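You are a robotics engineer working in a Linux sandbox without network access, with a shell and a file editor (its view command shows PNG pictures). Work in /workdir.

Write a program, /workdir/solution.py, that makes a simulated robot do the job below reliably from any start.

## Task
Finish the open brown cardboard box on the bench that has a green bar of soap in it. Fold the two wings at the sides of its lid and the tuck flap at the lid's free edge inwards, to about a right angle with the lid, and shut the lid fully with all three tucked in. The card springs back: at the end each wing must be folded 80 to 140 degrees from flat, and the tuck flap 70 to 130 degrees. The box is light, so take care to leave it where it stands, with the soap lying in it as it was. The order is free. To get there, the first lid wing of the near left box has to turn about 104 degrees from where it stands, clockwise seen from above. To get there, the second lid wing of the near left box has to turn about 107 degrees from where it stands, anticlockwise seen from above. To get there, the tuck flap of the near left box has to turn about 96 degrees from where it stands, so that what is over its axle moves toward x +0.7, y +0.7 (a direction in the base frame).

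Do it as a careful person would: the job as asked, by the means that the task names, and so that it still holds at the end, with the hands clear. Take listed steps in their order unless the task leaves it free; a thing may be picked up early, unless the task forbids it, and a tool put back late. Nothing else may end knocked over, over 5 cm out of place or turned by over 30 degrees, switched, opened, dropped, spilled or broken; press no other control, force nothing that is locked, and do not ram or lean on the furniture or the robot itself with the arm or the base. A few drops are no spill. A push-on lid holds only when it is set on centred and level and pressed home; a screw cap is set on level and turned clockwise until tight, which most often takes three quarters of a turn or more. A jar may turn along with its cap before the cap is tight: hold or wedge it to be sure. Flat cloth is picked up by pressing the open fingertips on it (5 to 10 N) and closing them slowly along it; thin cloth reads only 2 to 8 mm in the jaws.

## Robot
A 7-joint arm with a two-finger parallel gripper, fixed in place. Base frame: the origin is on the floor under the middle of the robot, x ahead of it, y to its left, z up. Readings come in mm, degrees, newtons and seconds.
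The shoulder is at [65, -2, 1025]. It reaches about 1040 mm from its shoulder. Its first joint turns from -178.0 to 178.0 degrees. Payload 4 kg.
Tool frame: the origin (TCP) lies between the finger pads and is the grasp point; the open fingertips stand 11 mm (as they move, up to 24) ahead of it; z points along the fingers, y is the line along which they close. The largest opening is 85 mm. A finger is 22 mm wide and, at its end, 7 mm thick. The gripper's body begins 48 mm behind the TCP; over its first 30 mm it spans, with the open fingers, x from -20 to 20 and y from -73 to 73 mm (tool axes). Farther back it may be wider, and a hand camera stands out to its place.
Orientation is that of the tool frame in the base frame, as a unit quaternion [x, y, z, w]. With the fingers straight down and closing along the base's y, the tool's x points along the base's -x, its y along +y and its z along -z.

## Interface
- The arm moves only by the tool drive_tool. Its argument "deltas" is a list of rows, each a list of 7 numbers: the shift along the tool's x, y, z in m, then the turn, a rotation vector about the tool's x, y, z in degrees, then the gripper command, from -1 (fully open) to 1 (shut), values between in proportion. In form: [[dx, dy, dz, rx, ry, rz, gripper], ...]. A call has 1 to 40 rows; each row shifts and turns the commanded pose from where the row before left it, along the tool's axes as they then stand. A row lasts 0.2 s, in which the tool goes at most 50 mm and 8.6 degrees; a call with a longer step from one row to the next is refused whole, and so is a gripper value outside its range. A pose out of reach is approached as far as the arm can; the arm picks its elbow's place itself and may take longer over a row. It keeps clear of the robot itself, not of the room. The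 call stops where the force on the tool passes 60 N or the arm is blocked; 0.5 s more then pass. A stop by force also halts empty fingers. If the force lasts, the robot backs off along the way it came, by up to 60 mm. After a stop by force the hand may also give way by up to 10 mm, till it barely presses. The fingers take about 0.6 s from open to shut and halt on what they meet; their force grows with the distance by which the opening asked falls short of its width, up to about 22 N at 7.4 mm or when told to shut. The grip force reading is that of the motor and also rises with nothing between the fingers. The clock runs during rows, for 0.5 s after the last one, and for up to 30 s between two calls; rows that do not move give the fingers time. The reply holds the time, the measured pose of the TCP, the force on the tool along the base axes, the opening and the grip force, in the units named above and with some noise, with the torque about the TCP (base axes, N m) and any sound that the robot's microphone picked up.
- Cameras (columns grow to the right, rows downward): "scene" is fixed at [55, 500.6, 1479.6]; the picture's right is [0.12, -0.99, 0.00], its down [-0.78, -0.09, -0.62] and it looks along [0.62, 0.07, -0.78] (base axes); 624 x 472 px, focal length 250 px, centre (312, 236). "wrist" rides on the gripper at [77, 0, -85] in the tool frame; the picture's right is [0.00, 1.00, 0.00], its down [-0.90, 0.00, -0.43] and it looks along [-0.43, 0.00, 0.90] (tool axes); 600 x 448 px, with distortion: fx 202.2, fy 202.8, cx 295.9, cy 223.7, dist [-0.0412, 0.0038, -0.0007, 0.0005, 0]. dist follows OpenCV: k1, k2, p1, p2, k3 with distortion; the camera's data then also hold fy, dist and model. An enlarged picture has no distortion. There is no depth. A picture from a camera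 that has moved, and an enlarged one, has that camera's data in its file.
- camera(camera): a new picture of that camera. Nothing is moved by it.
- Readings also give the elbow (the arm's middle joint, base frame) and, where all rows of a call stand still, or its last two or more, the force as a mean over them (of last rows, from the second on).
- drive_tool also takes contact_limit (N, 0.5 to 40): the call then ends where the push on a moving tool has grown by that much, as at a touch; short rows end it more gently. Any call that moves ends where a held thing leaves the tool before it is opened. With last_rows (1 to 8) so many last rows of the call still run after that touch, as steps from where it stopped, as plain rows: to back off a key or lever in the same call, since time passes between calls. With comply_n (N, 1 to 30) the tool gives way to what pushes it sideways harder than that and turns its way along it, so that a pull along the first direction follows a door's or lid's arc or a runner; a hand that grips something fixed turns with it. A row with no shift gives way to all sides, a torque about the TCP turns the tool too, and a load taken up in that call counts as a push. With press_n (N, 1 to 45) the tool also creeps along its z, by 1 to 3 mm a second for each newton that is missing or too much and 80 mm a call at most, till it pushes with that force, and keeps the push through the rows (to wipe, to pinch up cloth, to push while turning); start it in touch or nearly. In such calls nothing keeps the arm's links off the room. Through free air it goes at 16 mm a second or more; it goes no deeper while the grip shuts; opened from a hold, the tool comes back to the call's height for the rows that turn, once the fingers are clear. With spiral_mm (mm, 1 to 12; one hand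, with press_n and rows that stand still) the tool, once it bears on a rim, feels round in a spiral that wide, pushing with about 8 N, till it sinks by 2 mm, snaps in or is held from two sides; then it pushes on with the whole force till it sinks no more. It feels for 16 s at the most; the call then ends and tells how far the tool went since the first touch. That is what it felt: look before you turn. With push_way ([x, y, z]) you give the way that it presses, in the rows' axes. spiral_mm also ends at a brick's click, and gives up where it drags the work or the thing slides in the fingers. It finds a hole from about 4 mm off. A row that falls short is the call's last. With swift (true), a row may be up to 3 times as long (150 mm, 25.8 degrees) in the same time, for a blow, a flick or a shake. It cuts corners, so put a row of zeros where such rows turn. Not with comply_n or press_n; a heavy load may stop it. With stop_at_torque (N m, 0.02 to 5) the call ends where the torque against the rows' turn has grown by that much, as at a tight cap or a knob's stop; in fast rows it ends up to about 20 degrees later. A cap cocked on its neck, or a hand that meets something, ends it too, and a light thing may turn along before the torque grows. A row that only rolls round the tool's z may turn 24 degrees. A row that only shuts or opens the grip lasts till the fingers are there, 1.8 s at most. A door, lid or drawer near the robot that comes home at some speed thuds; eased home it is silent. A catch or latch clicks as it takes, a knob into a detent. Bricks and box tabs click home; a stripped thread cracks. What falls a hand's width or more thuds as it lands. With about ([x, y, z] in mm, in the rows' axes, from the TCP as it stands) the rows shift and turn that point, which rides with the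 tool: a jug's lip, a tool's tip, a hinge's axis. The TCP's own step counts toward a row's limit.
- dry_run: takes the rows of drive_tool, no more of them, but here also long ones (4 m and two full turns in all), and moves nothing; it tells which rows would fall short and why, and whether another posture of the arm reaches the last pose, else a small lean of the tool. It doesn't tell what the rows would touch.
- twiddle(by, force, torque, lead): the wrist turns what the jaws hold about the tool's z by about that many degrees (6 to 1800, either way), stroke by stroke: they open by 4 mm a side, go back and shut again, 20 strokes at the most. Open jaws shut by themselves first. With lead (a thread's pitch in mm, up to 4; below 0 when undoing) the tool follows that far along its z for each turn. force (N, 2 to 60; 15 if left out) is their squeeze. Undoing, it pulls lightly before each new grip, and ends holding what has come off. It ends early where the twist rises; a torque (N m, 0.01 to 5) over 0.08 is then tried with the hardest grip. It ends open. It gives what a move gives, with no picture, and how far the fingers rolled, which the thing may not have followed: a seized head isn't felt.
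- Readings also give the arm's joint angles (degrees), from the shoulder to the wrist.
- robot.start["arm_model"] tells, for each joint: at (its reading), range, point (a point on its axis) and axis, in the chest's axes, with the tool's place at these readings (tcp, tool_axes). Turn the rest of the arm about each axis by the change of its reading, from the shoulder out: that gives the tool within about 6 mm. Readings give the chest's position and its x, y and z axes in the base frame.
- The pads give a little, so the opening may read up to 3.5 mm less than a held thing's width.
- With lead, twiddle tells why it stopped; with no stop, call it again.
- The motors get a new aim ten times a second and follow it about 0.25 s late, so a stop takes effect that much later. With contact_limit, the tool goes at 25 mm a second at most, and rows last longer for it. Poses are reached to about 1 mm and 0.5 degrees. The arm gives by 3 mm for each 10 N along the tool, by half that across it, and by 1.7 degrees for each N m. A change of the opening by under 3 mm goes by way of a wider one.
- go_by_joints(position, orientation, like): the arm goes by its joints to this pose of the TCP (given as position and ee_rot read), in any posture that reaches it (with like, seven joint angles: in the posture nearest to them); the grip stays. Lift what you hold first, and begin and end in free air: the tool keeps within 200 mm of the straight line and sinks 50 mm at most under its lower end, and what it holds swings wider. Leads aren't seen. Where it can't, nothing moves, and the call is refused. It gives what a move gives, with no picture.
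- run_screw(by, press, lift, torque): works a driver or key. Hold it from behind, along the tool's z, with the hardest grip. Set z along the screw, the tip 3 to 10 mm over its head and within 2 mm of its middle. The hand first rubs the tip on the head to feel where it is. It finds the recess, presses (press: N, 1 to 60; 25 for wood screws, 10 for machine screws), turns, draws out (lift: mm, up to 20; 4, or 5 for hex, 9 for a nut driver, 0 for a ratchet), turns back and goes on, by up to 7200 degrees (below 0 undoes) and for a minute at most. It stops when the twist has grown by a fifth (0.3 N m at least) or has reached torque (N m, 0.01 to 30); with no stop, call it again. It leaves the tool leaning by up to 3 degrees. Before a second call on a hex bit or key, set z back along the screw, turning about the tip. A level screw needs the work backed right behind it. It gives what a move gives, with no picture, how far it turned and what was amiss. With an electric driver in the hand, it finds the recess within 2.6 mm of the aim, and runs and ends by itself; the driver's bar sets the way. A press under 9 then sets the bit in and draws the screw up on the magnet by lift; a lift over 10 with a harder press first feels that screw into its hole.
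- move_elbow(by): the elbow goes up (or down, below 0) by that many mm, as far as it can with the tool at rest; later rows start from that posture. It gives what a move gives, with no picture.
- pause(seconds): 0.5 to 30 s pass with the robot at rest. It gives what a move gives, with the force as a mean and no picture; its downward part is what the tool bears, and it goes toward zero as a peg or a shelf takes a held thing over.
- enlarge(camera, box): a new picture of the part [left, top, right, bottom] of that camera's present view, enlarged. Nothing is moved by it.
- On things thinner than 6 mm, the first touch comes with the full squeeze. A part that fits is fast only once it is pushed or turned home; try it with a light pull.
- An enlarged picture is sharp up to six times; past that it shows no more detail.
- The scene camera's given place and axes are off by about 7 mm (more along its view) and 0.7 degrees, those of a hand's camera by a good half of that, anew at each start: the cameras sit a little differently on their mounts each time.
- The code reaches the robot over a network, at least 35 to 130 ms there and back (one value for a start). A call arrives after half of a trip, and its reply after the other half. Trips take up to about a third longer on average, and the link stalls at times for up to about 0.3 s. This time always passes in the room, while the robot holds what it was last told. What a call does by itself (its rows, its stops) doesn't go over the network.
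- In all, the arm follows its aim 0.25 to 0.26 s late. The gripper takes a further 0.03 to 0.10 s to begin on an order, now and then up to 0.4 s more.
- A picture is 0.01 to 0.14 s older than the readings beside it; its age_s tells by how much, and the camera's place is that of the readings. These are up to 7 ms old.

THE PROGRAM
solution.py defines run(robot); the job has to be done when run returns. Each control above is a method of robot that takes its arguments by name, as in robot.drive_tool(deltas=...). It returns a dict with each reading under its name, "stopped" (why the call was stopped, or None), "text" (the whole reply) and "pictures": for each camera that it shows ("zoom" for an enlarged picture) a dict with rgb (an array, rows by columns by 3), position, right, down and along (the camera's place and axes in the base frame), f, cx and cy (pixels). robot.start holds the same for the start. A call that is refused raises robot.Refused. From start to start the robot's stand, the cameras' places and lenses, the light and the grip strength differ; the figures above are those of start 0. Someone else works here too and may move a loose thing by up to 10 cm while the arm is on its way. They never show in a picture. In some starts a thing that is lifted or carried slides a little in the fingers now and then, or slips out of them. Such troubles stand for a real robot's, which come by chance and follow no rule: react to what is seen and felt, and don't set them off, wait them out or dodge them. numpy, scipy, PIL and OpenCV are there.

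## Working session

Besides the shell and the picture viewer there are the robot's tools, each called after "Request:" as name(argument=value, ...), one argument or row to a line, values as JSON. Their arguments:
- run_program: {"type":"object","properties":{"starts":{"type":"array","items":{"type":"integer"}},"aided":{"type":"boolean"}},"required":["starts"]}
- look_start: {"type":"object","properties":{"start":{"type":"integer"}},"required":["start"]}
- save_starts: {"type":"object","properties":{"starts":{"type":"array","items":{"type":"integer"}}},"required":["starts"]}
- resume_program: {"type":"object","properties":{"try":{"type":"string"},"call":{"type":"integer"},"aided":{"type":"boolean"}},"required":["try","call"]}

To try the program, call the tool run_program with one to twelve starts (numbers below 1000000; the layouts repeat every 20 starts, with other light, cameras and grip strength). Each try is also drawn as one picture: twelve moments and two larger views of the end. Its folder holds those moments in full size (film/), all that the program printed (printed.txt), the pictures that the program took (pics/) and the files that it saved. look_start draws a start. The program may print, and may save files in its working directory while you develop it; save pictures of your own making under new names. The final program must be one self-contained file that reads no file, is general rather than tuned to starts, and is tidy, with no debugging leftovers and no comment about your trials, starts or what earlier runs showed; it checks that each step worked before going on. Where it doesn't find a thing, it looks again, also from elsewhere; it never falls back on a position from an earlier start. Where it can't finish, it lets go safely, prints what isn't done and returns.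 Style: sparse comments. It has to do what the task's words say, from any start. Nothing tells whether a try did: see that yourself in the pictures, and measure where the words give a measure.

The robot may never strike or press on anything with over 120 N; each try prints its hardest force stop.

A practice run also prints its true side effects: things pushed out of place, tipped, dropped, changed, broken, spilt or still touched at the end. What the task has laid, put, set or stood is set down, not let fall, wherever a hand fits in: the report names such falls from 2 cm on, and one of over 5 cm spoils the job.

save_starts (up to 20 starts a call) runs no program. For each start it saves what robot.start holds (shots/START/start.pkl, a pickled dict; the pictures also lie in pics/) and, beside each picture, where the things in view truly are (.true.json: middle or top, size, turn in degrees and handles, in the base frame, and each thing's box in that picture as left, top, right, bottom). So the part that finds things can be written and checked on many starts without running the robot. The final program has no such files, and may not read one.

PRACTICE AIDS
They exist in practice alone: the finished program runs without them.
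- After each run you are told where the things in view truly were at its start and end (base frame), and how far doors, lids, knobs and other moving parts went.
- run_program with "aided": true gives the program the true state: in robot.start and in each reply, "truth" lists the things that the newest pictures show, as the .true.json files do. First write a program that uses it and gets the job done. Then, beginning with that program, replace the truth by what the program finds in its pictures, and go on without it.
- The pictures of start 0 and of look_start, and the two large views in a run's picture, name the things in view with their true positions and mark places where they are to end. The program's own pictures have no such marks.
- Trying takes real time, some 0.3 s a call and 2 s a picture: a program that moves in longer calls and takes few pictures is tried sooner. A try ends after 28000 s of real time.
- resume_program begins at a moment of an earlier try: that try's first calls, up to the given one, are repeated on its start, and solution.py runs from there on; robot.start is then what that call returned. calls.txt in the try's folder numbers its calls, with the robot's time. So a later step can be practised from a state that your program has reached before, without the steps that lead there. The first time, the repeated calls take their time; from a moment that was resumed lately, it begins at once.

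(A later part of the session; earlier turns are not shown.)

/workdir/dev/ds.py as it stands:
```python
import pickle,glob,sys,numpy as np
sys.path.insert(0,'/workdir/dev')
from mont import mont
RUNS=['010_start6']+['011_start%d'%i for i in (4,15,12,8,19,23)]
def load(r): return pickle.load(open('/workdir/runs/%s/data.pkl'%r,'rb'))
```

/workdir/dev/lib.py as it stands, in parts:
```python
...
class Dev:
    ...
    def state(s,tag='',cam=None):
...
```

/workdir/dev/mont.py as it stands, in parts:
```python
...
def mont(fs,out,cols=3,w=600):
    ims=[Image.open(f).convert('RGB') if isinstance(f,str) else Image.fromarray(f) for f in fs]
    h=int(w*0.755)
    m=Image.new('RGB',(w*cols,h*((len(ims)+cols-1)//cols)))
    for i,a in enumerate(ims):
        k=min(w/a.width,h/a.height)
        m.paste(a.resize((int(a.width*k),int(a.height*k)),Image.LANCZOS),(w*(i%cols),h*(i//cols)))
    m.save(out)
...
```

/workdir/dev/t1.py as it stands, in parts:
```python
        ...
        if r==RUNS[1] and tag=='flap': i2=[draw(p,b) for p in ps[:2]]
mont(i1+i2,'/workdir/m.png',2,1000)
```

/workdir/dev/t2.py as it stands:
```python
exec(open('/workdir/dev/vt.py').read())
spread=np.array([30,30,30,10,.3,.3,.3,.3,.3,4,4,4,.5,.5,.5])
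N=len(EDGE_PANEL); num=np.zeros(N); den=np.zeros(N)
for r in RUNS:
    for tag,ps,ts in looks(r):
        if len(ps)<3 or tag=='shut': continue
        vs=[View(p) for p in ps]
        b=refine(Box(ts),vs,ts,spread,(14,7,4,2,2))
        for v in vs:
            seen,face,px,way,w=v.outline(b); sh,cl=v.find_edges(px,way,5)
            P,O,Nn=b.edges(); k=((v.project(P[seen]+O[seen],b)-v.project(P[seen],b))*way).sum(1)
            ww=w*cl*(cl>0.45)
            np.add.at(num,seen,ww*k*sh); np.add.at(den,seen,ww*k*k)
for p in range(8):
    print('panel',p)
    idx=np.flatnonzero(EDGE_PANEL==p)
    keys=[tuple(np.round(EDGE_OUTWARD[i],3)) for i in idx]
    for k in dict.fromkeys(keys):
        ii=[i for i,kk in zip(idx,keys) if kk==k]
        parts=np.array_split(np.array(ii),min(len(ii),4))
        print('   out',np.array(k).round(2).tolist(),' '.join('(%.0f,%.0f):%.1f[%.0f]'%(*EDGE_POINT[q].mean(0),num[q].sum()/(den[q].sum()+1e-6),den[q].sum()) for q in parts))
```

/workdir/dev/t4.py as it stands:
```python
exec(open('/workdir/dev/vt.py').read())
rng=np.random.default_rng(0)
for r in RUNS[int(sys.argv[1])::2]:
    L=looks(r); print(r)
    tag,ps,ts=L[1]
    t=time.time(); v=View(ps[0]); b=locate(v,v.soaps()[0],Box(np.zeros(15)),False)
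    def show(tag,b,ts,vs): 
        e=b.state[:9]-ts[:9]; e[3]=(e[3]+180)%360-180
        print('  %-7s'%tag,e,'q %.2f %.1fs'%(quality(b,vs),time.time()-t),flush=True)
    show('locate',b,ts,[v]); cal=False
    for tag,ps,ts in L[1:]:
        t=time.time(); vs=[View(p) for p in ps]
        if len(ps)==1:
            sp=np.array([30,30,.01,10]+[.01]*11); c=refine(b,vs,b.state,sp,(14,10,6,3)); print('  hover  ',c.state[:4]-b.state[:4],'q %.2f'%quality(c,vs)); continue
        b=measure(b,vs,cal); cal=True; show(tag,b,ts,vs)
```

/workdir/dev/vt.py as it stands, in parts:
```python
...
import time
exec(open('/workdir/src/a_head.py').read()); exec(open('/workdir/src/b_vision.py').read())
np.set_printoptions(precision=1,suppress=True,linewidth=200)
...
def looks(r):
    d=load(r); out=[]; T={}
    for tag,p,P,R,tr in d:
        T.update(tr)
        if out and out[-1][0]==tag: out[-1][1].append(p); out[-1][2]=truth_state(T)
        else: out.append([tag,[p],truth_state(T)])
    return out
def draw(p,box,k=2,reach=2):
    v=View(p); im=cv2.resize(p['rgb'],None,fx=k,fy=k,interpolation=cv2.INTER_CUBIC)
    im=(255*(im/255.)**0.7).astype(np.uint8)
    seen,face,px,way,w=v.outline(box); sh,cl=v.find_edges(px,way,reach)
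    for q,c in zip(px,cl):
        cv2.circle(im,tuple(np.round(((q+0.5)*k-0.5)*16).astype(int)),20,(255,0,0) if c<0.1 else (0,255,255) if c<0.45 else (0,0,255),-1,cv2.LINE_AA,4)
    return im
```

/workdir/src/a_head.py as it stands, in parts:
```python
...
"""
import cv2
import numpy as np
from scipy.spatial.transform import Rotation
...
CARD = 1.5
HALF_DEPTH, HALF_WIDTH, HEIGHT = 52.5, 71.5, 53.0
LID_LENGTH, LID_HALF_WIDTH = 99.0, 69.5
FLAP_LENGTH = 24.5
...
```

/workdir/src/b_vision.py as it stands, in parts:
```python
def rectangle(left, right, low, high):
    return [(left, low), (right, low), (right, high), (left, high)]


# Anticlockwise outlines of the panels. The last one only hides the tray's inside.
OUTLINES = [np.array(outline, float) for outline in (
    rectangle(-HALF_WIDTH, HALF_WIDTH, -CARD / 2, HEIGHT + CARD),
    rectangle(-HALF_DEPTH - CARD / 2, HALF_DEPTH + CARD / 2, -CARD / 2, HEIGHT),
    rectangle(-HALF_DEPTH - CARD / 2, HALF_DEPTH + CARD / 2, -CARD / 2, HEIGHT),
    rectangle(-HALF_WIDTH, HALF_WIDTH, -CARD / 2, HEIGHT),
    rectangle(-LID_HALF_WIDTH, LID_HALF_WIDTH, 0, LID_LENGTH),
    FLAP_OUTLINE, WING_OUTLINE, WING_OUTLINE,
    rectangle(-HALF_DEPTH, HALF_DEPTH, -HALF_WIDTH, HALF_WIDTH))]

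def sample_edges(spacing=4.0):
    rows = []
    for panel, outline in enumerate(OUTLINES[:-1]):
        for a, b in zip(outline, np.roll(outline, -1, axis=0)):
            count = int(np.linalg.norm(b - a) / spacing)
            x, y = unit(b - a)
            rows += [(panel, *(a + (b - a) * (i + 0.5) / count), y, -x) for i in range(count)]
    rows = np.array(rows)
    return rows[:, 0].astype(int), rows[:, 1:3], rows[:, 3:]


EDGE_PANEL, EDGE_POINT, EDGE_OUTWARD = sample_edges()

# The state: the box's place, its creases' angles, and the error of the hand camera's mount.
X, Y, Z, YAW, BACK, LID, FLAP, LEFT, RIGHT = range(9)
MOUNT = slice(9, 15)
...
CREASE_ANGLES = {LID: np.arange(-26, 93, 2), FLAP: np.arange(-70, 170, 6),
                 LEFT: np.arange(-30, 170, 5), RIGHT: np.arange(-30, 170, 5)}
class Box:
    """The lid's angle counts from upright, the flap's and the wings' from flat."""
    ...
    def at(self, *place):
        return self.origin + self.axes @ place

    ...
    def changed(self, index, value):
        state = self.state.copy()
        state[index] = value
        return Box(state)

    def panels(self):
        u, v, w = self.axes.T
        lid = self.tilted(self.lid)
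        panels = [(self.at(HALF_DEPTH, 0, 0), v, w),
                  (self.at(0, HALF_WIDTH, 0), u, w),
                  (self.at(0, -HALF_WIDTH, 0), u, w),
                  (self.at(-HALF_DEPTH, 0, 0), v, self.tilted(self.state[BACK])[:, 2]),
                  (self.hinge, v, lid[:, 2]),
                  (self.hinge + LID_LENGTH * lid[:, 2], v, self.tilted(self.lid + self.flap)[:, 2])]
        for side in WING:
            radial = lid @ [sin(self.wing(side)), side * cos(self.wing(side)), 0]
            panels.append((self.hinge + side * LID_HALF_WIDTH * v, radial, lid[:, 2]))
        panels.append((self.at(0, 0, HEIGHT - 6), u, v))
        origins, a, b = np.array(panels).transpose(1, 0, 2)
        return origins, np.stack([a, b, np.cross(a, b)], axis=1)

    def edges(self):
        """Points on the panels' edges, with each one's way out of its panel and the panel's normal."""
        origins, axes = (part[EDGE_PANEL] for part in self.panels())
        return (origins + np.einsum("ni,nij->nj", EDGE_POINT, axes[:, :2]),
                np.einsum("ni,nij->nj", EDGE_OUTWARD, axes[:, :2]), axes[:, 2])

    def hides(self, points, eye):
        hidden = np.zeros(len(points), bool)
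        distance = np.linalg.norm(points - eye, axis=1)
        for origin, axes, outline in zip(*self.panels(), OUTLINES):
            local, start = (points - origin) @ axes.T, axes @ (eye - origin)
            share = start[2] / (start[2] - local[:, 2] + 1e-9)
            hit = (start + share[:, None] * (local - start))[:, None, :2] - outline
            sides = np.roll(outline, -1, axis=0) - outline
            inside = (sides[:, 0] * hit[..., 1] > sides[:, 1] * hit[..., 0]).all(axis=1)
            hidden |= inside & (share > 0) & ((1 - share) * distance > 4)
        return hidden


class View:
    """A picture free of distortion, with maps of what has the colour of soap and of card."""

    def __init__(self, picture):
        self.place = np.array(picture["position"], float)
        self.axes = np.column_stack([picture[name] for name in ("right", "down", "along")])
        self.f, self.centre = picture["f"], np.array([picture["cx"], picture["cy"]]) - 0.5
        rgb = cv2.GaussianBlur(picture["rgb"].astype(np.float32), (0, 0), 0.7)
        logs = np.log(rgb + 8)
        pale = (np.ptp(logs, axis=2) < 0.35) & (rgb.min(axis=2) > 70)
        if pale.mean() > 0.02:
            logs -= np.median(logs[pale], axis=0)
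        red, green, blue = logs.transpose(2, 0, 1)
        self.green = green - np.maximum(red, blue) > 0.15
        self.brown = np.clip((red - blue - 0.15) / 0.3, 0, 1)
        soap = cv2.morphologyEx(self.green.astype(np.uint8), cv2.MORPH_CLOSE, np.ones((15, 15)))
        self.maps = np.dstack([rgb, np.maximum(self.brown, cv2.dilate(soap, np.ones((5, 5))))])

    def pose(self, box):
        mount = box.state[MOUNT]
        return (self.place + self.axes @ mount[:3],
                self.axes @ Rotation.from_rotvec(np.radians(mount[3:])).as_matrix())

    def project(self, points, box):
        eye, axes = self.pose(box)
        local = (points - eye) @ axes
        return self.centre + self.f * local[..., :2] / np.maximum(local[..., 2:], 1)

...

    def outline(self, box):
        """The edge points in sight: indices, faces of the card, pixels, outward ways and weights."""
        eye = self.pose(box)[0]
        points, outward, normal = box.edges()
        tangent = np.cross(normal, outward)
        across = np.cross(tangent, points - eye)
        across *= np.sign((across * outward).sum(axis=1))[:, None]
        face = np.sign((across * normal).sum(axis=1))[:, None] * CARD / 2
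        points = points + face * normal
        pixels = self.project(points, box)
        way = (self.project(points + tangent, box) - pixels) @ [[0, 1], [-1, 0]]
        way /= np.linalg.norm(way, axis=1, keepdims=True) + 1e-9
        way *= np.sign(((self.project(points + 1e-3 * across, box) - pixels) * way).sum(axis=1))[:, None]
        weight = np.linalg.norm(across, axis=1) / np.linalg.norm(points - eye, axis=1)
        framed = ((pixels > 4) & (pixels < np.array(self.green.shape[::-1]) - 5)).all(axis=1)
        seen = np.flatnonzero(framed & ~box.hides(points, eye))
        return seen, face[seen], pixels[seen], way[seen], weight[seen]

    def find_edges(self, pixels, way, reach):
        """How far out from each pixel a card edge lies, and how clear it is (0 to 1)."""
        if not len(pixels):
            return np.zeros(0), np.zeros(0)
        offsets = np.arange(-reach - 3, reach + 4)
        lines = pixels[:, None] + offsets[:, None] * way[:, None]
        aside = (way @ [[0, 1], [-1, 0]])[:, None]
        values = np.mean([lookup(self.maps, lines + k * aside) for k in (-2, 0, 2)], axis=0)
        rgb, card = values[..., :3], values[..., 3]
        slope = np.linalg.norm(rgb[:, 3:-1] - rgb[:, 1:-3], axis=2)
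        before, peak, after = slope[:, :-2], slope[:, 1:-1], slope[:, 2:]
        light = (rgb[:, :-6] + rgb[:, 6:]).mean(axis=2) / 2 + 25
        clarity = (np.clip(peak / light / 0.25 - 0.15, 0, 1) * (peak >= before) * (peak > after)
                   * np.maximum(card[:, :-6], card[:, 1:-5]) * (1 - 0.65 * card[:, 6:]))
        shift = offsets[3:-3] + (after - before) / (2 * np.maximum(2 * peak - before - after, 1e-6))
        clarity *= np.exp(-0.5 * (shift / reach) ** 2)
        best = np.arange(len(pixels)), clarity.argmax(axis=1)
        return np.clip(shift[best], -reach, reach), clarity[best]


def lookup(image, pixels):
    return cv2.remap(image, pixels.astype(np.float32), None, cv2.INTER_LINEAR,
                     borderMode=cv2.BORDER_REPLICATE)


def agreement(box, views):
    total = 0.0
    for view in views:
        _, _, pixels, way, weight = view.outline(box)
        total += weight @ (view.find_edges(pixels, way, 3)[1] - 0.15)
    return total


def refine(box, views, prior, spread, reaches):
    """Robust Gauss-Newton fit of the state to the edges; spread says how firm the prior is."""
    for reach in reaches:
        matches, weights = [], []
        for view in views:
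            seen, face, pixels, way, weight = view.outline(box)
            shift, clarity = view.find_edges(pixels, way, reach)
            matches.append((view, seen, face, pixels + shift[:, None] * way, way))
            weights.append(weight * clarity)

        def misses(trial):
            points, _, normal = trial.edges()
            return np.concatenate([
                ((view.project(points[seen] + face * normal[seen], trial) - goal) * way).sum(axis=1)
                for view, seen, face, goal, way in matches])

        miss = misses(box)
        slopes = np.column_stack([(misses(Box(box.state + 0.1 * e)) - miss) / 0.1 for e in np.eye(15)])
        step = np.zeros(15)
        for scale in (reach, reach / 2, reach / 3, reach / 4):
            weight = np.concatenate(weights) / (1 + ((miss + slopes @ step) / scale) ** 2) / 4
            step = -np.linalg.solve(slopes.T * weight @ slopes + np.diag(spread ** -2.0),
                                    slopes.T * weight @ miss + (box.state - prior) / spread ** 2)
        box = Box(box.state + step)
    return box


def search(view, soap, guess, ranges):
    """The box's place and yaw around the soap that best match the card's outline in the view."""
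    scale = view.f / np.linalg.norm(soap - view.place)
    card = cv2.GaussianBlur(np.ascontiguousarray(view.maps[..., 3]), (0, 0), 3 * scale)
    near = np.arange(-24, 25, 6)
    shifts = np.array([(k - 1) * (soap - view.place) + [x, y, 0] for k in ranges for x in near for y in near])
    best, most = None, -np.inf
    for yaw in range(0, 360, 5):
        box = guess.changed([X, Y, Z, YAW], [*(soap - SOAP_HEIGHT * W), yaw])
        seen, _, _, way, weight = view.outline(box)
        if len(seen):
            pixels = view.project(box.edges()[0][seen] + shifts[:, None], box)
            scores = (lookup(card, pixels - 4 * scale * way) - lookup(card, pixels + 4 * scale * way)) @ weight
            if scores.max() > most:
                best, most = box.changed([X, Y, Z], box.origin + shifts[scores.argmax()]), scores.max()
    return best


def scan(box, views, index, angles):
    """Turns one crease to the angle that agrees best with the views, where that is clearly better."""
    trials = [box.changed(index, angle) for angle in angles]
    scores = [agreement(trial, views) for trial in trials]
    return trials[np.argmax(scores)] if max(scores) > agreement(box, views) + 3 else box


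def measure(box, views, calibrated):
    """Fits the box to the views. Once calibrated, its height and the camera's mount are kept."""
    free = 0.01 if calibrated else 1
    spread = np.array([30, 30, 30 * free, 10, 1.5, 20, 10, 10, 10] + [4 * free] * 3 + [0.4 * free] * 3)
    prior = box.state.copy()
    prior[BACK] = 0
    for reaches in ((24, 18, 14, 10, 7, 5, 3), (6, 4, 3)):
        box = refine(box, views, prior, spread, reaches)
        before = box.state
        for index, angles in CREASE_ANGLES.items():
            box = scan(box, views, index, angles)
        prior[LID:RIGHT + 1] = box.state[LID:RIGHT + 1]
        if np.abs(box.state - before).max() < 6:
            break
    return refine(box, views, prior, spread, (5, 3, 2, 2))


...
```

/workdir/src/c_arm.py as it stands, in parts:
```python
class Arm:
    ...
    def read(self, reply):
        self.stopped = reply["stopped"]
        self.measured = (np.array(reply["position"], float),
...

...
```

```bash
cd /workdir && python3 - <<'E'
s=open('/workdir/src/b_vision.py').read()
a=s.index('    def hides(self'); b=s.index('class View:')
s=s[:a]+'''    def cover(self, points, eye):
        """For each point: whether a panel lies before it, and whether one lies in its line at all."""
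        hidden, backed = np.zeros((2, len(points)), bool)
        distance = np.linalg.norm(points - eye, axis=1)
        for origin, axes, outline in zip(*self.panels(), OUTLINES):
            local, start = (points - origin) @ axes.T, axes @ (eye - origin)
            share = start[2] / (start[2] - local[:, 2] + 1e-9)
            hit = (start + share[:, None] * (local - start))[:, :2]
            inward = (np.roll(outline, -1, axis=0) - outline) @ QUARTER_TURN
            inside = (inward @ hit.T > (inward * outline).sum(axis=1)[:, None]).all(axis=0) & (share > 0)
            hidden |= inside & ((1 - share) * distance > 4)
            backed |= inside
        return hidden, backed


'''+s[b:]
a=s.index('    def outline(self'); b=s.index('def lookup(')
s=s[:a]+'''    def outline(self, box):
        """The box's edge points that are in sight."""
        eye = self.pose(box)[0]
        points, outward, normal = box.edges()
        tangent = np.cross(normal, outward)
        across = np.cross(tangent, points - eye) / np.linalg.norm(points - eye, axis=1, keepdims=True)
        across *= np.sign((across * outward).sum(axis=1, keepdims=True))
        face = np.sign((across * normal).sum(axis=1, keepdims=True)) * CARD / 2
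        points = points + face * normal
        pixels = self.project(points, box)
        way = (self.project(points + tangent, box) - pixels) @ QUARTER_TURN
        way /= np.linalg.norm(way, axis=1, keepdims=True) + 1e-9
        way *= np.sign(((self.project(points + across, box) - pixels) * way).sum(axis=1, keepdims=True))
        hidden, backed = box.cover(points + 0.2 * across, eye)
        framed = ((pixels > 4) & (pixels < self.size - 5)).all(axis=1)
        seen = np.flatnonzero(framed & ~hidden)
        return Outline(seen, face[seen], pixels[seen], way[seen], np.linalg.norm(across[seen], axis=1), backed[seen])

    def find_edges(self, outline, reach):
        """How many pixels out from each point the card's edge lies, and how clear it is (0 to 1)."""
        if not len(outline.index):
            return np.zeros(0), np.zeros(0)
        offsets = np.arange(-reach - 3, reach + 4)
        lines = outline.pixels[:, None] + offsets[:, None] * outline.way[:, None]
        aside = (outline.way @ QUARTER_TURN)[:, None]
        values = sum(lookup(self.maps, lines + k * aside) for k in (-2, 0, 2)) / 3
        rgb, card = values[..., :3], values[..., 3]
        slope = np.linalg.norm(rgb[:, 3:-1] - rgb[:, 1:-3], axis=2)
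        before, peak, after = slope[:, :-2], slope[:, 1:-1], slope[:, 2:]
        light = (rgb[:, :-6] + rgb[:, 6:]).mean(axis=2) / 2 + 25
        inner, outer = np.maximum(card[:, :-6], card[:, 1:-5]), card[:, 6:]
        colour = inner * np.where(outline.backed[:, None], 0.15 + 0.2 * outer, 1 - 0.65 * outer)
        shift = offsets[3:-3] + (after - before) / (2 * np.maximum(2 * peak - before - after, 1e-6))
        clarity = (np.clip(4 * peak / light - 0.15, 0, 1) * (peak >= before) * (peak > after)
                   * colour * np.exp(-0.5 * (shift / reach) ** 2))
        best = np.arange(len(lines)), clarity.argmax(axis=1)
        return np.clip(shift[best], -reach, reach), clarity[best]


'''+s[b:]
s=s.replace('''        _, _, pixels, way, weight = view.outline(box)
        total += weight @ (view.find_edges(pixels, way, 3)[1] - 0.15)''','''        outline = view.outline(box)
        total += outline.weight @ (view.find_edges(outline, 3)[1] - 0.15)''')
s=s.replace('''            seen, face, pixels, way, weight = view.outline(box)
            shift, clarity = view.find_edges(pixels, way, reach)
            matches.append((view, seen, face, pixels + shift[:, None] * way, way))
            weights.append(weight * clarity)''','''            outline = view.outline(box)
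            shift, clarity = view.find_edges(outline, reach)
            matches.append((view, outline, outline.pixels + shift[:, None] * outline.way))
            weights.append(outline.weight * clarity)''')
s=s.replace('''                ((view.project(points[seen] + face * normal[seen], trial) - goal) * way).sum(axis=1)
                for view, seen, face, goal, way in matches])''','''                ((view.project(points[o.index] + o.face * normal[o.index], trial) - goal) * o.way).sum(axis=1)
                for view, o, goal in matches])''')
s=s.replace('''        seen, _, _, way, weight = view.outline(box)
        if len(seen):
            pixels = view.project(box.edges()[0][seen] + shifts[:, None], box)
            scores = (lookup(card, pixels - 4 * scale * way) - lookup(card, pixels + 4 * scale * way)) @ weight
''','''        outline = view.outline(box)
        rim = ~outline.backed
        if rim.any():
            pixels = view.project(box.edges()[0][outline.index[rim]] + shifts[:, None], box)
            way = 4 * scale * outline.way[rim]
            scores = (lookup(card, pixels - way) - lookup(card, pixels + way)) @ outline.weight[rim]
''')
s=s.replace('''        _, _, pixels, way, weight = view.outline(box)
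        shares.append(weight @ (view.find_edges(pixels, way, 3)[1] > 0.1) / (weight.sum() + 10))''','''        outline = view.outline(box)
        shares.append(outline.weight @ (view.find_edges(outline, 3)[1] > 0.1) / (outline.weight.sum() + 10))''')
s=s.replace("EDGE_PANEL, EDGE_POINT, EDGE_OUTWARD = sample_edges()\n","""EDGE_PANEL, EDGE_POINT, EDGE_OUTWARD = sample_edges()
QUARTER_TURN = np.array([[0.0, 1.0], [-1.0, 0.0]])
Outline = namedtuple("Outline", "index face pixels way weight backed")
""")
s=s.replace("        rgb = cv2.GaussianBlur(picture","        self.size = np.array(picture[\"rgb\"].shape[1::-1])\n        rgb = cv2.GaussianBlur(picture")
open('/workdir/src/b_vision.py','w').write(s)
s=open('/workdir/src/a_head.py').read()
s=s.replace("import cv2\n","from collections import Counter, namedtuple\n\nimport cv2\n")
open('/workdir/src/a_head.py','w').write(s)
s=open('/workdir/dev/vt.py').read()
s=s.replace("seen,face,px,way,w=v.outline(box); sh,cl=v.find_edges(px,way,reach)","o=v.outline(box); px=o.pixels; sh,cl=v.find_edges(o,reach)")
open('/workdir/dev/vt.py','w').write(s)
E
(OMP_NUM_THREADS=1 python3 dev/t4.py 0 > /tmp/a.txt & OMP_NUM_THREADS=1 python3 dev/t4.py 1 > /tmp/b.txt; wait); cat /tmp/a.txt /tmp/b.txt | grep -v "hover\|wing1\|pre"
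```

```text
010_start6
  locate  [-0.5 -3.1  3.3 -0.5 -0.4 -0.1 -1.6 -1.  -1.8] q 0.96 7.4s
  init    [ 0.2  0.1  0.2 -0.3 -0.7  0.1 -1.6 -1.  -0.5] q 0.85 5.3s
  wing-1  [-0.2 -0.4  0.4  0.  -0.5  0.1 -1.4 -1.  -0.8] q 0.94 8.6s
  flap    [-0.2 -0.1  0.2 -0.5 -1.4 -0.1 -0.2 -2.3 -2. ] q 0.89 7.9s
  shut    [  0.2   0.2   0.6  -0.6  -1.3  -2.6 -39.9 -39.5 -37.9] q 0.89 9.1s
011_start15
  locate  [ 3.5 -3.6  3.6  0.2 -0.7 -0.  -1.8 -1.7 -2.4] q 0.97 8.8s
  init    [-0.3  0.8  0.4 -0.1 -0.8  0.1 -1.5 -1.  -0.4] q 0.85 5.9s
  wing-1  [ 0.1  0.1  0.3  0.3 -0.4 -0.  -1.4 -0.6 -0.7] q 0.90 7.3s
  flap    [ 0.   0.5  0.4 -0.4 -0.8 -0.1 -2.6 -2.2 -1.4] q 0.91 7.3s
  shut    [ -0.3   0.3   0.4  -0.6  -1.7  -2.8 -37.9 -38.3 -34.5] q 0.90 7.1s
011_start8
  locate  [-8.  -2.5 -4.4  0.2 -0.6 -0.1 -1.8 -2.  -2.3] q 0.97 4.8s
  init    [ 0.3  0.5 -0.3  0.1 -0.8  0.1 -1.6 -1.  -0.6] q 0.87 3.7s
  wing-1  [ 0.9  0.5 -0.3 -0.2 -0.2 -0.  -1.2 -0.9 -0.5] q 0.96 8.8s
  flap    [ 0.5 -0.2 -0.1  0.1 -0.1 -0.2 -1.5 -2.4 -0.6] q 0.92 9.8s
  shut    [  1.    0.2   0.   -0.   -1.3  -2.5 -40.3 -39.7 -36.6] q 0.91 10.7s
011_start23
  locate  [-0.8 -2.3  3.1  0.1 -0.2 -0.2 -2.1 -1.7 -2. ] q 0.97 7.6s
  init    [ 0.2  0.7 -0.4 -0.1 -0.4  0.  -1.8 -1.1 -0.8] q 0.85 6.2s
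  wing-1  [ 0.5  1.1 -0.2  0.  -0.9 -0.  -1.5 -0.7 -0.9] q 0.95 9.2s
  flap    [ 0.9  0.6 -0.1 -0.2 -0.6 -0.3 -1.4 -1.5 -1.5] q 0.90 12.5s
  shut    [  0.1   0.8   0.3  -0.3  -1.1  -2.6 -31.  -37.9 -36.4] q 0.91 11.7s
011_start4
  locate  [ 4.6 -1.4  0.4 -0.7 -0.4 -0.4 -1.6 -2.4 -2.3] q 0.97 7.0s
  init    [ 0.7 -0.4  0.3 -0.6 -0.7  0.2 -1.5 -0.8 -0.9] q 0.86 5.4s
  wing-1  [ 1.  -0.9  0.2 -0.2 -0.7 -0.  -1.4 -0.8 -0.7] q 0.92 9.4s
  flap    [-0.1 -1.   0.5 -1.1 -0.8 -0.2 -2.1 -1.2 -1.9] q 0.91 8.8s
  shut    [  0.1  -0.9   0.7  -1.1  -1.2  -2.7 -38.6 -38.7 -37. ] q 0.90 10.6s
011_start12
  locate  [ 5.6  2.2 -0.5 -0.3 -1.1 -0.1 -1.4 -1.4 -1.9] q 0.96 6.2s
  init    [ 0.4 -0.2  1.4 -0.2 -0.9  0.1 -1.6 -1.  -0.5] q 0.86 5.2s
  wing-1  [ 1.2 -0.1  1.5 -0.1 -0.3 -0.2 -1.4 -0.6 -0.6] q 0.92 8.7s
  flap    [ 0.3 -0.5  1.4 -0.3 -1.  -0.2  1.4 -2.  -1.3] q 0.91 7.3s
  shut    [  0.6   0.2   1.7  -0.4  -1.5  -2.8 -38.2 -34.7 -36. ] q 0.90 6.7s
011_start19
  locate  [ 2.1  7.3  3.6 -0.2 -1.1  0.1 -1.7 -2.2 -1.6] q 0.96 3.5s
  init    [-0.2  0.9  0.2 -0.1 -1.1  0.1 -1.7 -1.3 -0.3] q 0.84 3.3s
  wing-1  [-0.  -0.1  0.1 -0.5 -0.3 -0.1 -0.8  0.2 -0.7] q 0.84 9.5s
  flap    [ 0.  -0.1  0.4  0.3 -0.7 -0.1 -0.4 -2.1 -0.8] q 0.89 9.9s
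  shut    [ -0.5   0.9   0.5   0.2  -1.7  -2.7 -37.5 -33.5 -37.3] q 0.88 9.9s
```

```bash
cd /workdir && cat > dev/t5.py <<'E'
exec(open('/workdir/dev/vt.py').read())
L=looks(RUNS[1]); tag,ps,ts=L[1]; vs=[View(p) for p in ps]
b=refine(Box(ts),vs,ts,np.array([30,30,30,10,1.5,20,10,10,10,4,4,4,.4,.4,.4]),(14,10,7,5,3,2,2))
tag,ps,ts=L[-1]; vs=[View(p) for p in ps]
s=ts.copy(); s[9:]=b.state[9:]; s[2]=b.state[2]
c=refine(Box(s),vs,s,np.array([30,30,.01,10,1.5,20,.1,.1,.1]+[.01]*6),(6,4,3,2,2)); print(c.state[:9]-ts[:9],agreement(c,vs))
for i in (LID,FLAP,LEFT): print([(int(a),round(agreement(c.changed(i,a),vs))) for a in (range(80,95) if i==LID else range(40,130,6))])
d=measure(c,vs,True); print(d.state[:9]-ts[:9],agreement(d,vs))
mont([draw(p,x,3)[0:1000,400:1500] for x in (c,d) for p in ps[:2]],'/workdir/m.png',2,950)
E
python3 dev/t5.py
```

```text
[ 0.1 -0.9  0.2 -1.1 -1.3 -2.7 -0.   0.   0. ] 486.59622245964925
[(80, 424), (81, 431), (82, 442), (83, 450), (84, 462), (85, 472), (86, 484), (87, 486), (88, 488), (89, 467), (90, 434), (91, 431), (92, 423), (93, 414), (94, 407)]
[(40, 390), (46, 390), (52, 393), (58, 392), (64, 453), (70, 450), (76, 503), (82, 481), (88, 482), (94, 482), (100, 486), (106, 486), (112, 486), (118, 487), (124, 488)]
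[(40, 438), (46, 456), (52, 456), (58, 458), (64, 459), (70, 478), (76, 496), (82, 485), (88, 485), (94, 488), (100, 487), (106, 487), (112, 487), (118, 488), (124, 487)]
[  0.2  -0.9   0.4  -1.1  -1.3  -2.7   0.6 -38.9 -36.8] 508.8156002109829
```

View /workdir/m.png

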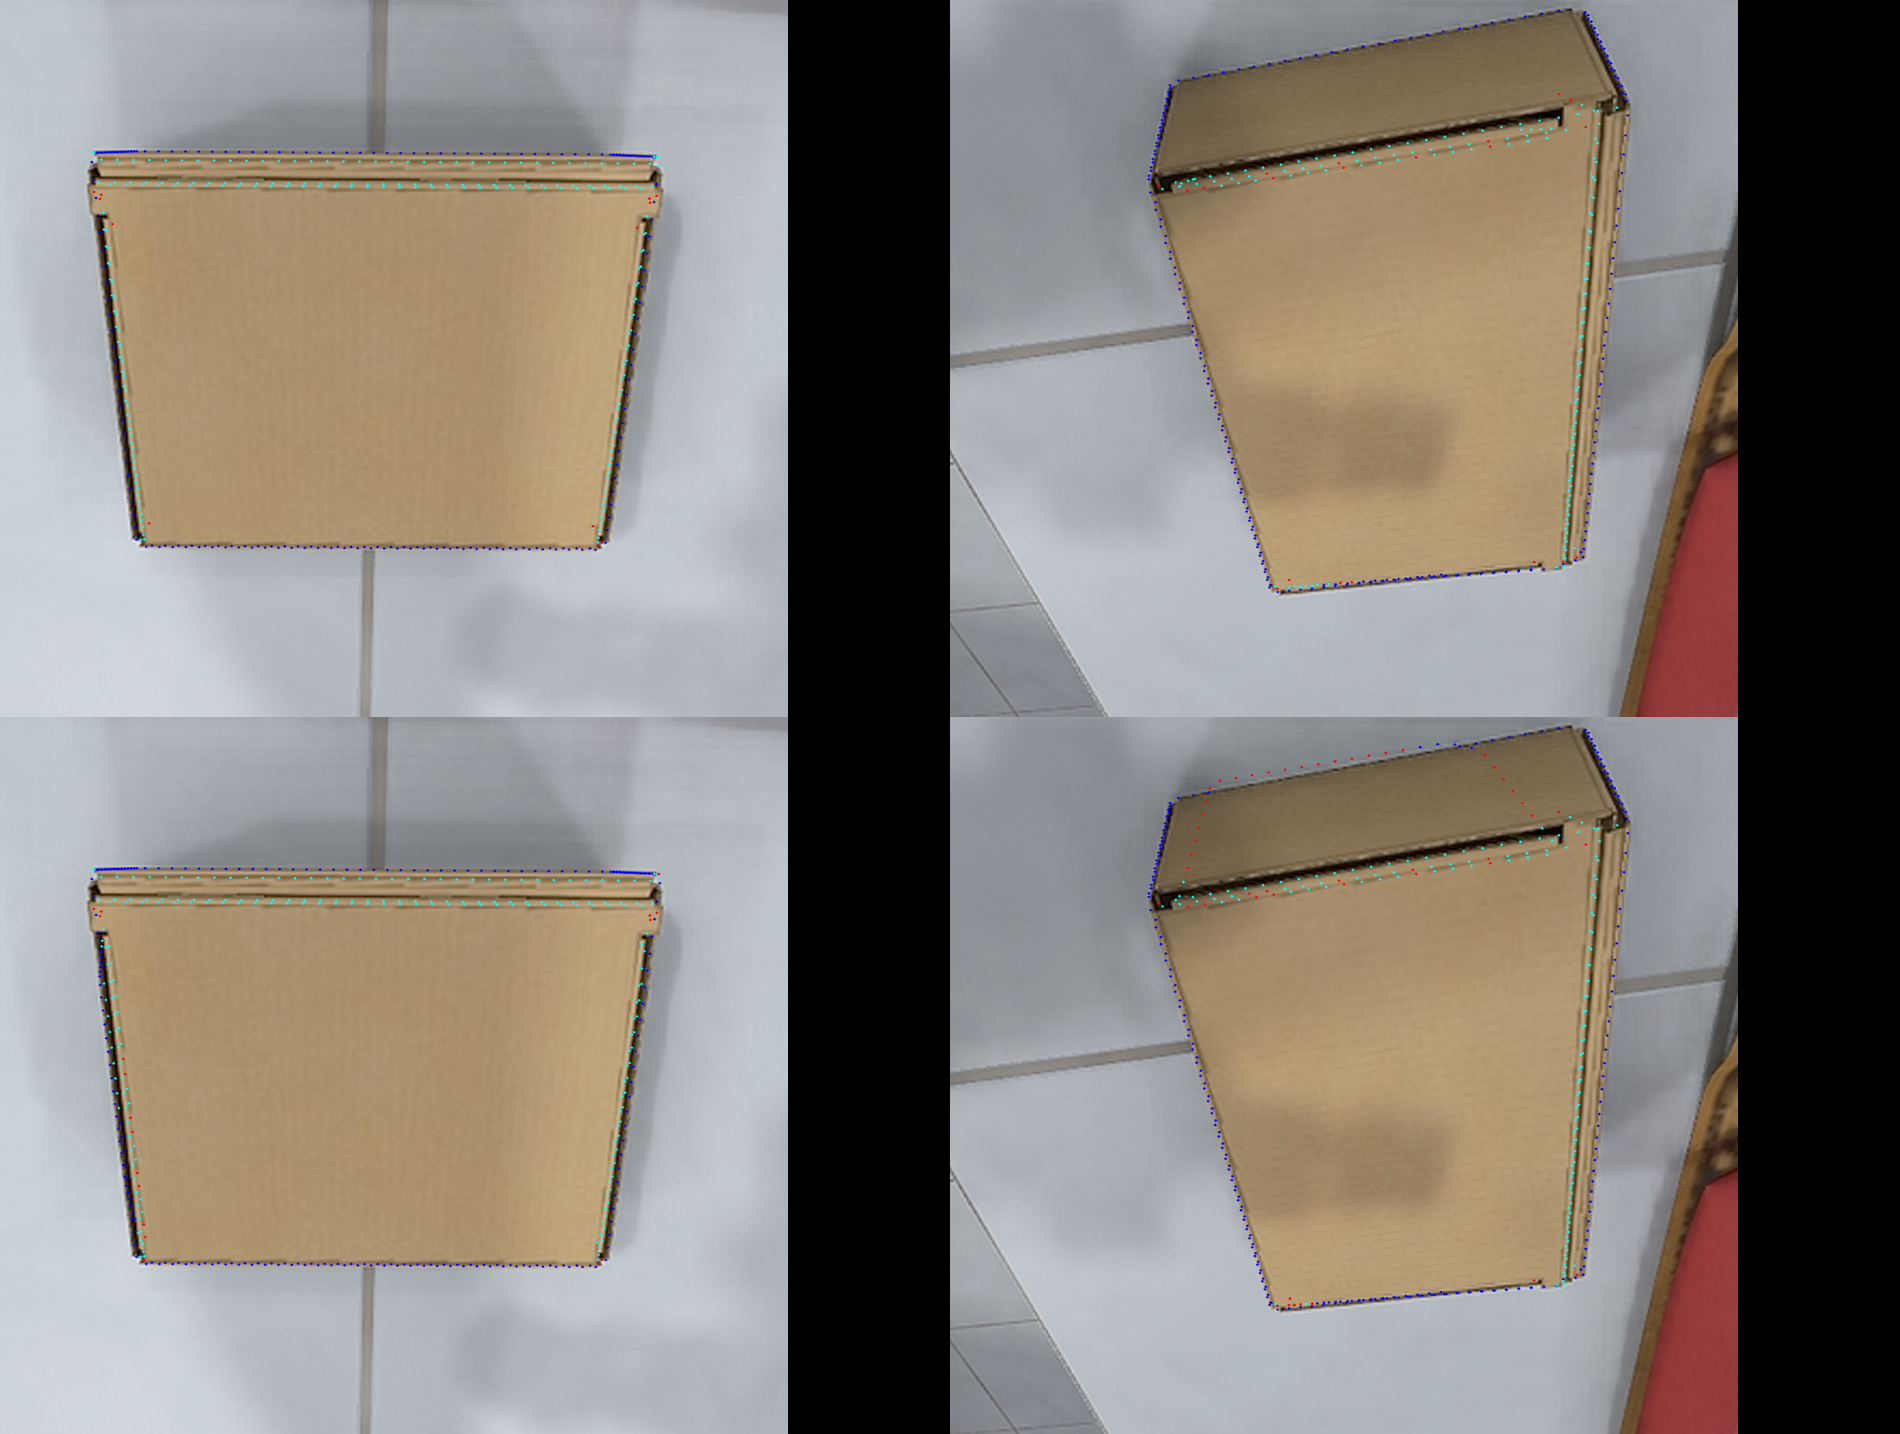

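```bash
cd /workdir && python3 - <<'E'
import re
s=open('/workdir/src/b_vision.py').read()
s=s.replace("# Anticlockwise outlines of the panels. The last one only hides the tray's inside.","# The panels, anticlockwise; the side that closes each is shared with a neighbour.\n# The last panel only hides the tray's inside.")
s=s.replace("""    rectangle(-LID_HALF_WIDTH, LID_HALF_WIDTH, 0, LID_LENGTH),
""","""    np.roll(rectangle(-LID_HALF_WIDTH, LID_HALF_WIDTH, 0, LID_LENGTH), -1, axis=0),
""")
s=s.replace("for a, b in zip(outline, np.roll(outline, -1, axis=0)):","for a, b in zip(outline, outline[1:]):")
s=s.replace("(self.at(0, HALF_WIDTH, 0), u, w),","(self.at(0, HALF_WIDTH, 0), -u, w),").replace("(self.at(-HALF_DEPTH, 0, 0), v, self.tilted","(self.at(-HALF_DEPTH, 0, 0), -v, self.tilted")
s=s.replace("""        for index, angles in CREASE_ANGLES.items():
            box = scan(box, views, index, angles)
""","""        for index, angles in CREASE_ANGLES.items():
            # Under a lid that is down, a flap is either out of sight or lies flat on the rim.
            box = scan(box, views, index, angles[angles < 25] if index != LID and box.lid > 80 else angles)
""")
s=s.replace("""    return refine(box, views, prior, spread, (5, 3, 2, 2))""","""    return refine(box, views, prior, spread, (5, 3, 2, 2))""")
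s=s.replace("""        matches, weights = [], []
""","""        if box.lid > 80:
            spread = np.where(np.isin(np.arange(15), (FLAP, LEFT, RIGHT)), 0.1, spread)
        matches, weights = [], []
""")
open('/workdir/src/b_vision.py','w').write(s)
s=open('/workdir/src/a_head.py').read()
s=re.sub(r"FLAP_OUTLINE = .*","FLAP_OUTLINE = [(72, 0), (71, 18), (67, FLAP_LENGTH), (-67, FLAP_LENGTH), (-71, 18), (-72, 0)]",s)
open('/workdir/src/a_head.py','w').write(s)
E
python3 dev/t5.py; (OMP_NUM_THREADS=1 python3 dev/t4.py 0 > /tmp/a.txt & OMP_NUM_THREADS=1 python3 dev/t4.py 1 > /tmp/b.txt; wait); cat /tmp/a.txt /tmp/b.txt | grep -v "hover\|wing1\|pre"
```

```text
[ 0.2 -0.8 -0.1 -1.1 -1.1 -2.9 -0.   0.   0. ] 340.2594964407465
[(80, 291), (81, 296), (82, 302), (83, 310), (84, 317), (85, 325), (86, 333), (87, 338), (88, 345), (89, 340), (90, 320), (91, 316), (92, 311), (93, 305), (94, 302)]
[(40, 256), (46, 257), (52, 260), (58, 262), (64, 300), (70, 325), (76, 364), (82, 341), (88, 340), (94, 340), (100, 340), (106, 340), (112, 340), (118, 341), (124, 341)]
[(40, 306), (46, 307), (52, 308), (58, 310), (64, 311), (70, 331), (76, 346), (82, 337), (88, 337), (94, 340), (100, 340), (106, 340), (112, 340), (118, 340), (124, 340)]
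[ 0.2 -0.8  0.1 -1.1 -1.1 -2.9 -0.   0.   0. ] 341.30994231695536
010_start6
  locate  [-0.6 -2.7  3.9 -0.5  0.4 -0.5 -1.5 -2.6 -2.4] q 0.95 5.5s
  init    [ 0.4  0.2 -0.2 -0.3 -0.8 -0.1 -1.5 -1.1 -0.7] q 0.88 5.8s
  wing-1  [-0.1 -0.2  0.2 -0.1 -0.8 -0.1 -0.5 -1.1 -1.4] q 0.94 10.3s
  flap    [-0.3 -0.2  0.  -0.7 -0.9  0.1 -1.4 -1.3 -2.1] q 0.85 10.8s
  shut    [ 0.2  0.4  0.2 -0.7 -1.2 -2.5 -2.8 -9.2 -8.7] q 0.91 5.7s
011_start15
  locate  [ 3.6 -3.5  3.6  0.1  0.  -0.4 -1.6 -2.9 -2.8] q 0.96 10.1s
  init    [-0.3  0.9  0.2 -0.1 -0.7 -0.  -1.3 -1.2 -0.6] q 0.88 5.5s
  wing-1  [ 0.1  0.2  0.1  0.3  0.1 -0.4 -0.9 -0.4 -0.7] q 0.90 10.7s
  flap    [ 0.1  0.6  0.2 -0.5 -0.9  0.  -2.4 -1.6 -1.3] q 0.92 10.0s
  shut    [ -0.3   0.4   0.2  -0.5  -1.5  -2.8  -2.6 -11.9  -7.7] q 0.93 5.7s
011_start8
  locate  [-7.4 -1.8 -4.4  0.1 -0.  -0.6 -1.5 -3.1 -2.9] q 0.96 6.2s
  init    [ 0.4  0.6 -0.7  0.1 -0.7 -0.  -1.5 -1.4 -0.9] q 0.90 5.3s
  wing-1  [ 0.8  0.5 -0.6 -0.2 -0.9  0.2 -0.9 -1.2 -1.2] q 0.94 11.3s
  flap    [ 0.5 -0.1 -0.4  0.  -0.2 -0.1 -2.  -2.1 -0.8] q 0.93 10.1s
  shut    [ 1.1  0.3 -0.4 -0.  -1.2 -2.5 -3.  -8.1 -6.2] q 0.93 5.7s
011_start23
  locate  [-0.7 -2.1  3.1  0.   0.6 -0.6 -1.6 -2.8 -2.5] q 0.96 7.5s
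  init    [ 0.3  0.8 -0.9 -0.1 -0.2 -0.2 -1.7 -1.8 -1.3] q 0.89 5.9s
  wing-1  [ 0.5  1.2 -0.7 -0.  -1.2 -0.  -0.9 -0.8 -1.5] q 0.92 10.1s
  flap    [ 1.   0.7 -0.5 -0.3 -0.4 -0.3 -1.2 -1.1 -1.3] q 0.90 9.5s
  shut    [ 0.1  0.9 -0.4 -0.3 -0.9 -2.5 -0.9 -7.9 -8.4] q 0.93 5.4s
011_start4
  locate  [ 4.7 -1.1  0.5 -0.7  0.2 -0.7 -1.4 -3.3 -2.7] q 0.95 7.1s
  init    [ 0.8 -0.4 -0.  -0.6 -0.6 -0.  -1.4 -0.9 -1.6] q 0.89 5.2s
  wing-1  [ 1.1 -0.9 -0.1 -0.3 -0.3 -0.3 -1.3 -0.5 -0.6] q 0.88 9.6s
  flap    [-0.  -0.9  0.3 -1.1 -0.7 -0.2 -2.  -0.9 -1.7] q 0.92 9.0s
  shut    [ 0.1 -0.9  0.3 -1.1 -1.  -2.8 -2.6 -8.7 -9.6] q 0.91 5.4s
011_start12
  locate  [ 5.4  2.7 -0.4 -0.4  0.   0.  -4.5 -4.2 -3.6] q 0.96 6.7s
  init    [ 0.5 -0.2  1.1 -0.3 -0.8  0.  -1.6 -1.3 -0.9] q 0.89 5.0s
  wing-1  [ 1.3 -0.   1.3 -0.2  0.1 -0.5 -0.9 -0.4 -0.6] q 0.91 10.3s
  flap    [ 0.3 -0.5  1.2 -0.4 -0.5 -0.3 -0.4 -1.2 -1. ] q 0.91 9.4s
  shut    [  0.7   0.3   1.4  -0.5  -1.3  -2.6  -1.4  -8.5 -10.2] q 0.92 6.4s
011_start19
  locate  [ 2.   7.6  3.5 -0.2 -0.2 -0.4 -1.4 -3.5 -2.5] q 0.96 6.9s
  init    [-0.   0.9  0.  -0.1 -1.  -0.1 -1.4 -1.5 -0.6] q 0.86 6.2s
  wing-1  [ 0.  -0.   0.  -0.5  0.3 -0.5 -0.8  0.4 -0.7] q 0.80 10.8s
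  flap    [ 0.  -0.   0.4  0.2  0.  -0.4 -1.5 -0.9 -0.7] q 0.88 9.8s
  shut    [-0.4  0.9  0.4  0.2 -1.5 -2.7 -1.7 -7.1 -9.4] q 0.91 5.5s
```

```bash
cd /workdir && python3 - <<'E'
exec(open('/workdir/dev/vt.py').read())
for r in RUNS[:4]:
    d=load(r); T={}
    for x in d[-3:]: T.update(x[4])
    print({k:(v.get('pivot'),v.get('centre'),v.get('now')) for k,v in T.items() if k in('lid','tuck flap','first lid wing','back wall')})
E
```

```text
{'first lid wing': ([547.0, 432.0, 774.0], [549.0, 427.0, 758.0], 110.0), 'tuck flap': ([633.0, 421.0, 774.0], [629.0, 417.0, 763.0], 116.8), 'lid': ([564.0, 350.0, 774.0], [598.0, 385.0, 775.0], 89.1), 'back wall': ([563.0, 349.0, 721.0], [563.0, 349.0, 748.0], 90.9)}
{'first lid wing': ([475.0, 503.0, 774.0], [477.0, 498.0, 758.0], 110.6), 'tuck flap': ([560.0, 491.0, 774.0], [557.0, 488.0, 763.0], 115.9), 'lid': ([492.0, 421.0, 774.0], [526.0, 456.0, 775.0], 89.1), 'back wall': ([491.0, 420.0, 721.0], [491.0, 420.0, 748.0], 91.0)}
{'first lid wing': ([512.0, 468.0, 774.0], [514.0, 463.0, 758.0], 110.6), 'tuck flap': ([597.0, 456.0, 774.0], [594.0, 453.0, 762.0], 113.8), 'lid': ([528.0, 386.0, 774.0], [563.0, 421.0, 775.0], 89.2), 'back wall': ([528.0, 385.0, 721.0], [528.0, 385.0, 748.0], 90.9)}
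{'first lid wing': ([547.0, 432.0, 774.0], [548.0, 427.0, 758.0], 109.5), 'tuck flap': ([632.0, 420.0, 774.0], [629.0, 417.0, 762.0], 114.6), 'lid': ([563.0, 349.0, 774.0], [598.0, 385.0, 775.0], 89.1), 'back wall': ([563.0, 349.0, 721.0], [563.0, 349.0, 748.0], 91.0)}
```

```bash
cd /workdir && cp src/b_vision.py /tmp/b_vision_v1.py && python3 - <<'E'
s=open('/workdir/src/b_vision.py').read()
s=s.replace("(self.hinge, v, lid[:, 2]),","(self.hinge, -v, lid[:, 2]),").replace("(self.hinge + LID_LENGTH * lid[:, 2], v, self","(self.hinge + LID_LENGTH * lid[:, 2], -v, self")
s=s.replace("""        return origins, np.stack([a, b, np.cross(a, b)], axis=1)
""","""        normals = np.cross(a, b)
        return origins + OUTER_FACE[:, None] * normals * CARD / 2, np.stack([a, b, normals], axis=1)
""")
s=s.replace("\n\ndef sample_edges","# The creases lie on the card's inner face.\nOUTER_FACE = np.array([1, 1, 1, 1, 1, 1, -1, 1, 0])\n\n\ndef sample_edges")
s=s.replace("0, -HALF_WIDTH, HALF_WIDTH))]\n\n#","0, -HALF_WIDTH, HALF_WIDTH))]\n#")
open('/workdir/src/b_vision.py','w').write(s)
s=open('/workdir/dev/t2.py').read()
s=s.replace("seen,face,px,way,w=v.outline(b); sh,cl=v.find_edges(px,way,5)","o=v.outline(b); seen,face,px,way,w,_=o; sh,cl=v.find_edges(o,5)")
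s=s.replace("        for v in vs:","        Zs.append([b.state[2]-ts[2],b.state[11]])\n        for v in vs:").replace("N=len","Zs=[];N=len")+"print(np.mean(Zs,0))\n"
open('/workdir/dev/t2.py','w').write(s)
E
python3 dev/t2.py | cut -c1-120; python3 dev/t5.py
```

```text
panel 0
   out [0.0, -1.0] (-53,-1):-0.5[0] (-16,-1):-1.2[0] (20,-1):0.7[0] (55,-1):2.7[0]
   out [1.0, -0.0] (72,8):-0.0[30] (72,23):-0.1[38] (72,35):-0.0[47] (72,48):-0.2[52]
   out [0.0, 1.0] (53,54):-0.3[71] (16,54):-0.7[60] (-20,54):-0.2[60] (-55,54):0.4[61]
panel 1
   out [0.0, -1.0] (-39,-1):-0.5[62] (-10,-1):-0.4[84] (16,-1):-0.4[84] (41,-1):-0.7[83]
   out [1.0, -0.0] (53,8):-0.5[102] (53,22):-0.0[99] (53,34):-0.0[88] (53,47):-0.5[124]
   out [0.0, 1.0] (39,53):-0.4[220] (10,53):-0.3[281] (-16,53):-0.4[252] (-41,53):-0.5[263]
panel 2
   out [0.0, -1.0] (-39,-1):-0.8[88] (-10,-1):-0.4[91] (16,-1):-0.3[68] (41,-1):-0.6[44]
   out [1.0, -0.0] (53,8):0.3[164] (53,22):0.4[180] (53,34):0.3[227] (53,47):0.2[211]
   out [0.0, 1.0] (39,53):-0.4[316] (10,53):-0.3[303] (-16,53):-0.3[245] (-41,53):-0.5[203]
panel 3
   out [0.0, -1.0] (-53,-1):0.0[0] (-16,-1):0.0[0] (20,-1):0.0[0] (55,-1):0.0[0]
   out [1.0, -0.0] (72,8):-0.1[50] (72,22):-0.2[42] (72,34):-0.3[49] (72,47):-0.3[79]
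   out [0.0, 1.0] (53,53):-0.9[5] (16,53):0.0[0] (-20,53):0.0[0] (-55,53):-1.3[7]
panel 4
   out [1.0, -0.0] (70,12):0.4[198] (70,37):0.2[175] (70,62):0.2[235] (70,87):0.9[397]
   out [0.0, 1.0] (51,99):0.2[379] (14,99):0.1[342] (-20,99):0.3[290] (-53,99):0.3[309]
   out [-1.0, -0.0] (-70,87):1.0[509] (-70,62):0.4[341] (-70,37):0.3[241] (-70,12):0.3[231]
panel 5
   out [1.0, 0.06] (72,2):0.5[194] (72,7):0.6[202] (71,11):0.7[210] (71,16):0.2[226]
   out [0.85, 0.52] (69,21):0.4[242]
   out [0.0, 1.0] (49,24):0.2[1477] (14,24):0.1[1211] (-18,24):0.2[1294] (-51,24):0.3[1339]
   out [-0.85, 0.52] (-69,21):0.4[226]
   out [-1.0, 0.06] (-71,16):0.2[220] (-71,11):0.7[205] (-72,7):0.6[200] (-72,2):0.4[189]
panel 6
   out [0.19, -0.98] (6,7):0.2[84] (16,9):0.4[59] (24,11):0.4[62] (32,12):0.3[59]
   out [1.0, -0.0] (36,21):-0.0[208] (36,37):0.0[253] (36,51):0.0[217] (36,63):0.0[242]
   out [0.88, 0.47] (35,71):0.1[74] (33,75):-0.1[76]
   out [0.41, 0.91] (28,78):0.1[142] (20,82):0.2[133] (12,85):0.2[120] (4,89):0.1[113]
panel 7
   out [0.19, -0.98] (6,7):0.4[112] (16,9):0.4[86] (24,11):0.4[90] (32,12):0.3[89]
   out [1.0, -0.0] (36,21):-0.0[342] (36,37):0.0[405] (36,51):0.1[349] (36,63):0.1[394]
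   out [0.88, 0.47] (35,71):0.1[124] (33,75):0.1[128]
   out [0.41, 0.91] (28,78):0.0[216] (20,82):0.2[208] (12,85):0.2[196] (4,89):0.1[175]
[-0.1  0.5]
[-0.  -0.9 -0.1 -1.  -0.3 -1.3  0.   0.   0. ] 346.10511201361277
[(80, 280), (81, 286), (82, 295), (83, 304), (84, 307), (85, 315), (86, 327), (87, 338), (88, 344), (89, 342), (90, 320), (91, 318), (92, 315), (93, 311), (94, 307)]
[(40, 263), (46, 264), (52, 266), (58, 266), (64, 331), (70, 314), (76, 369), (82, 364), (88, 347), (94, 346), (100, 346), (106, 346), (112, 346), (118, 346), (124, 346)]
[(40, 310), (46, 311), (52, 313), (58, 313), (64, 316), (70, 335), (76, 356), (82, 343), (88, 343), (94, 346), (100, 346), (106, 346), (112, 346), (118, 346), (124, 346)]
[ 0.  -0.8  0.  -1.  -0.5 -2.4  0.  -0.  -0. ] 344.10045003940377
```

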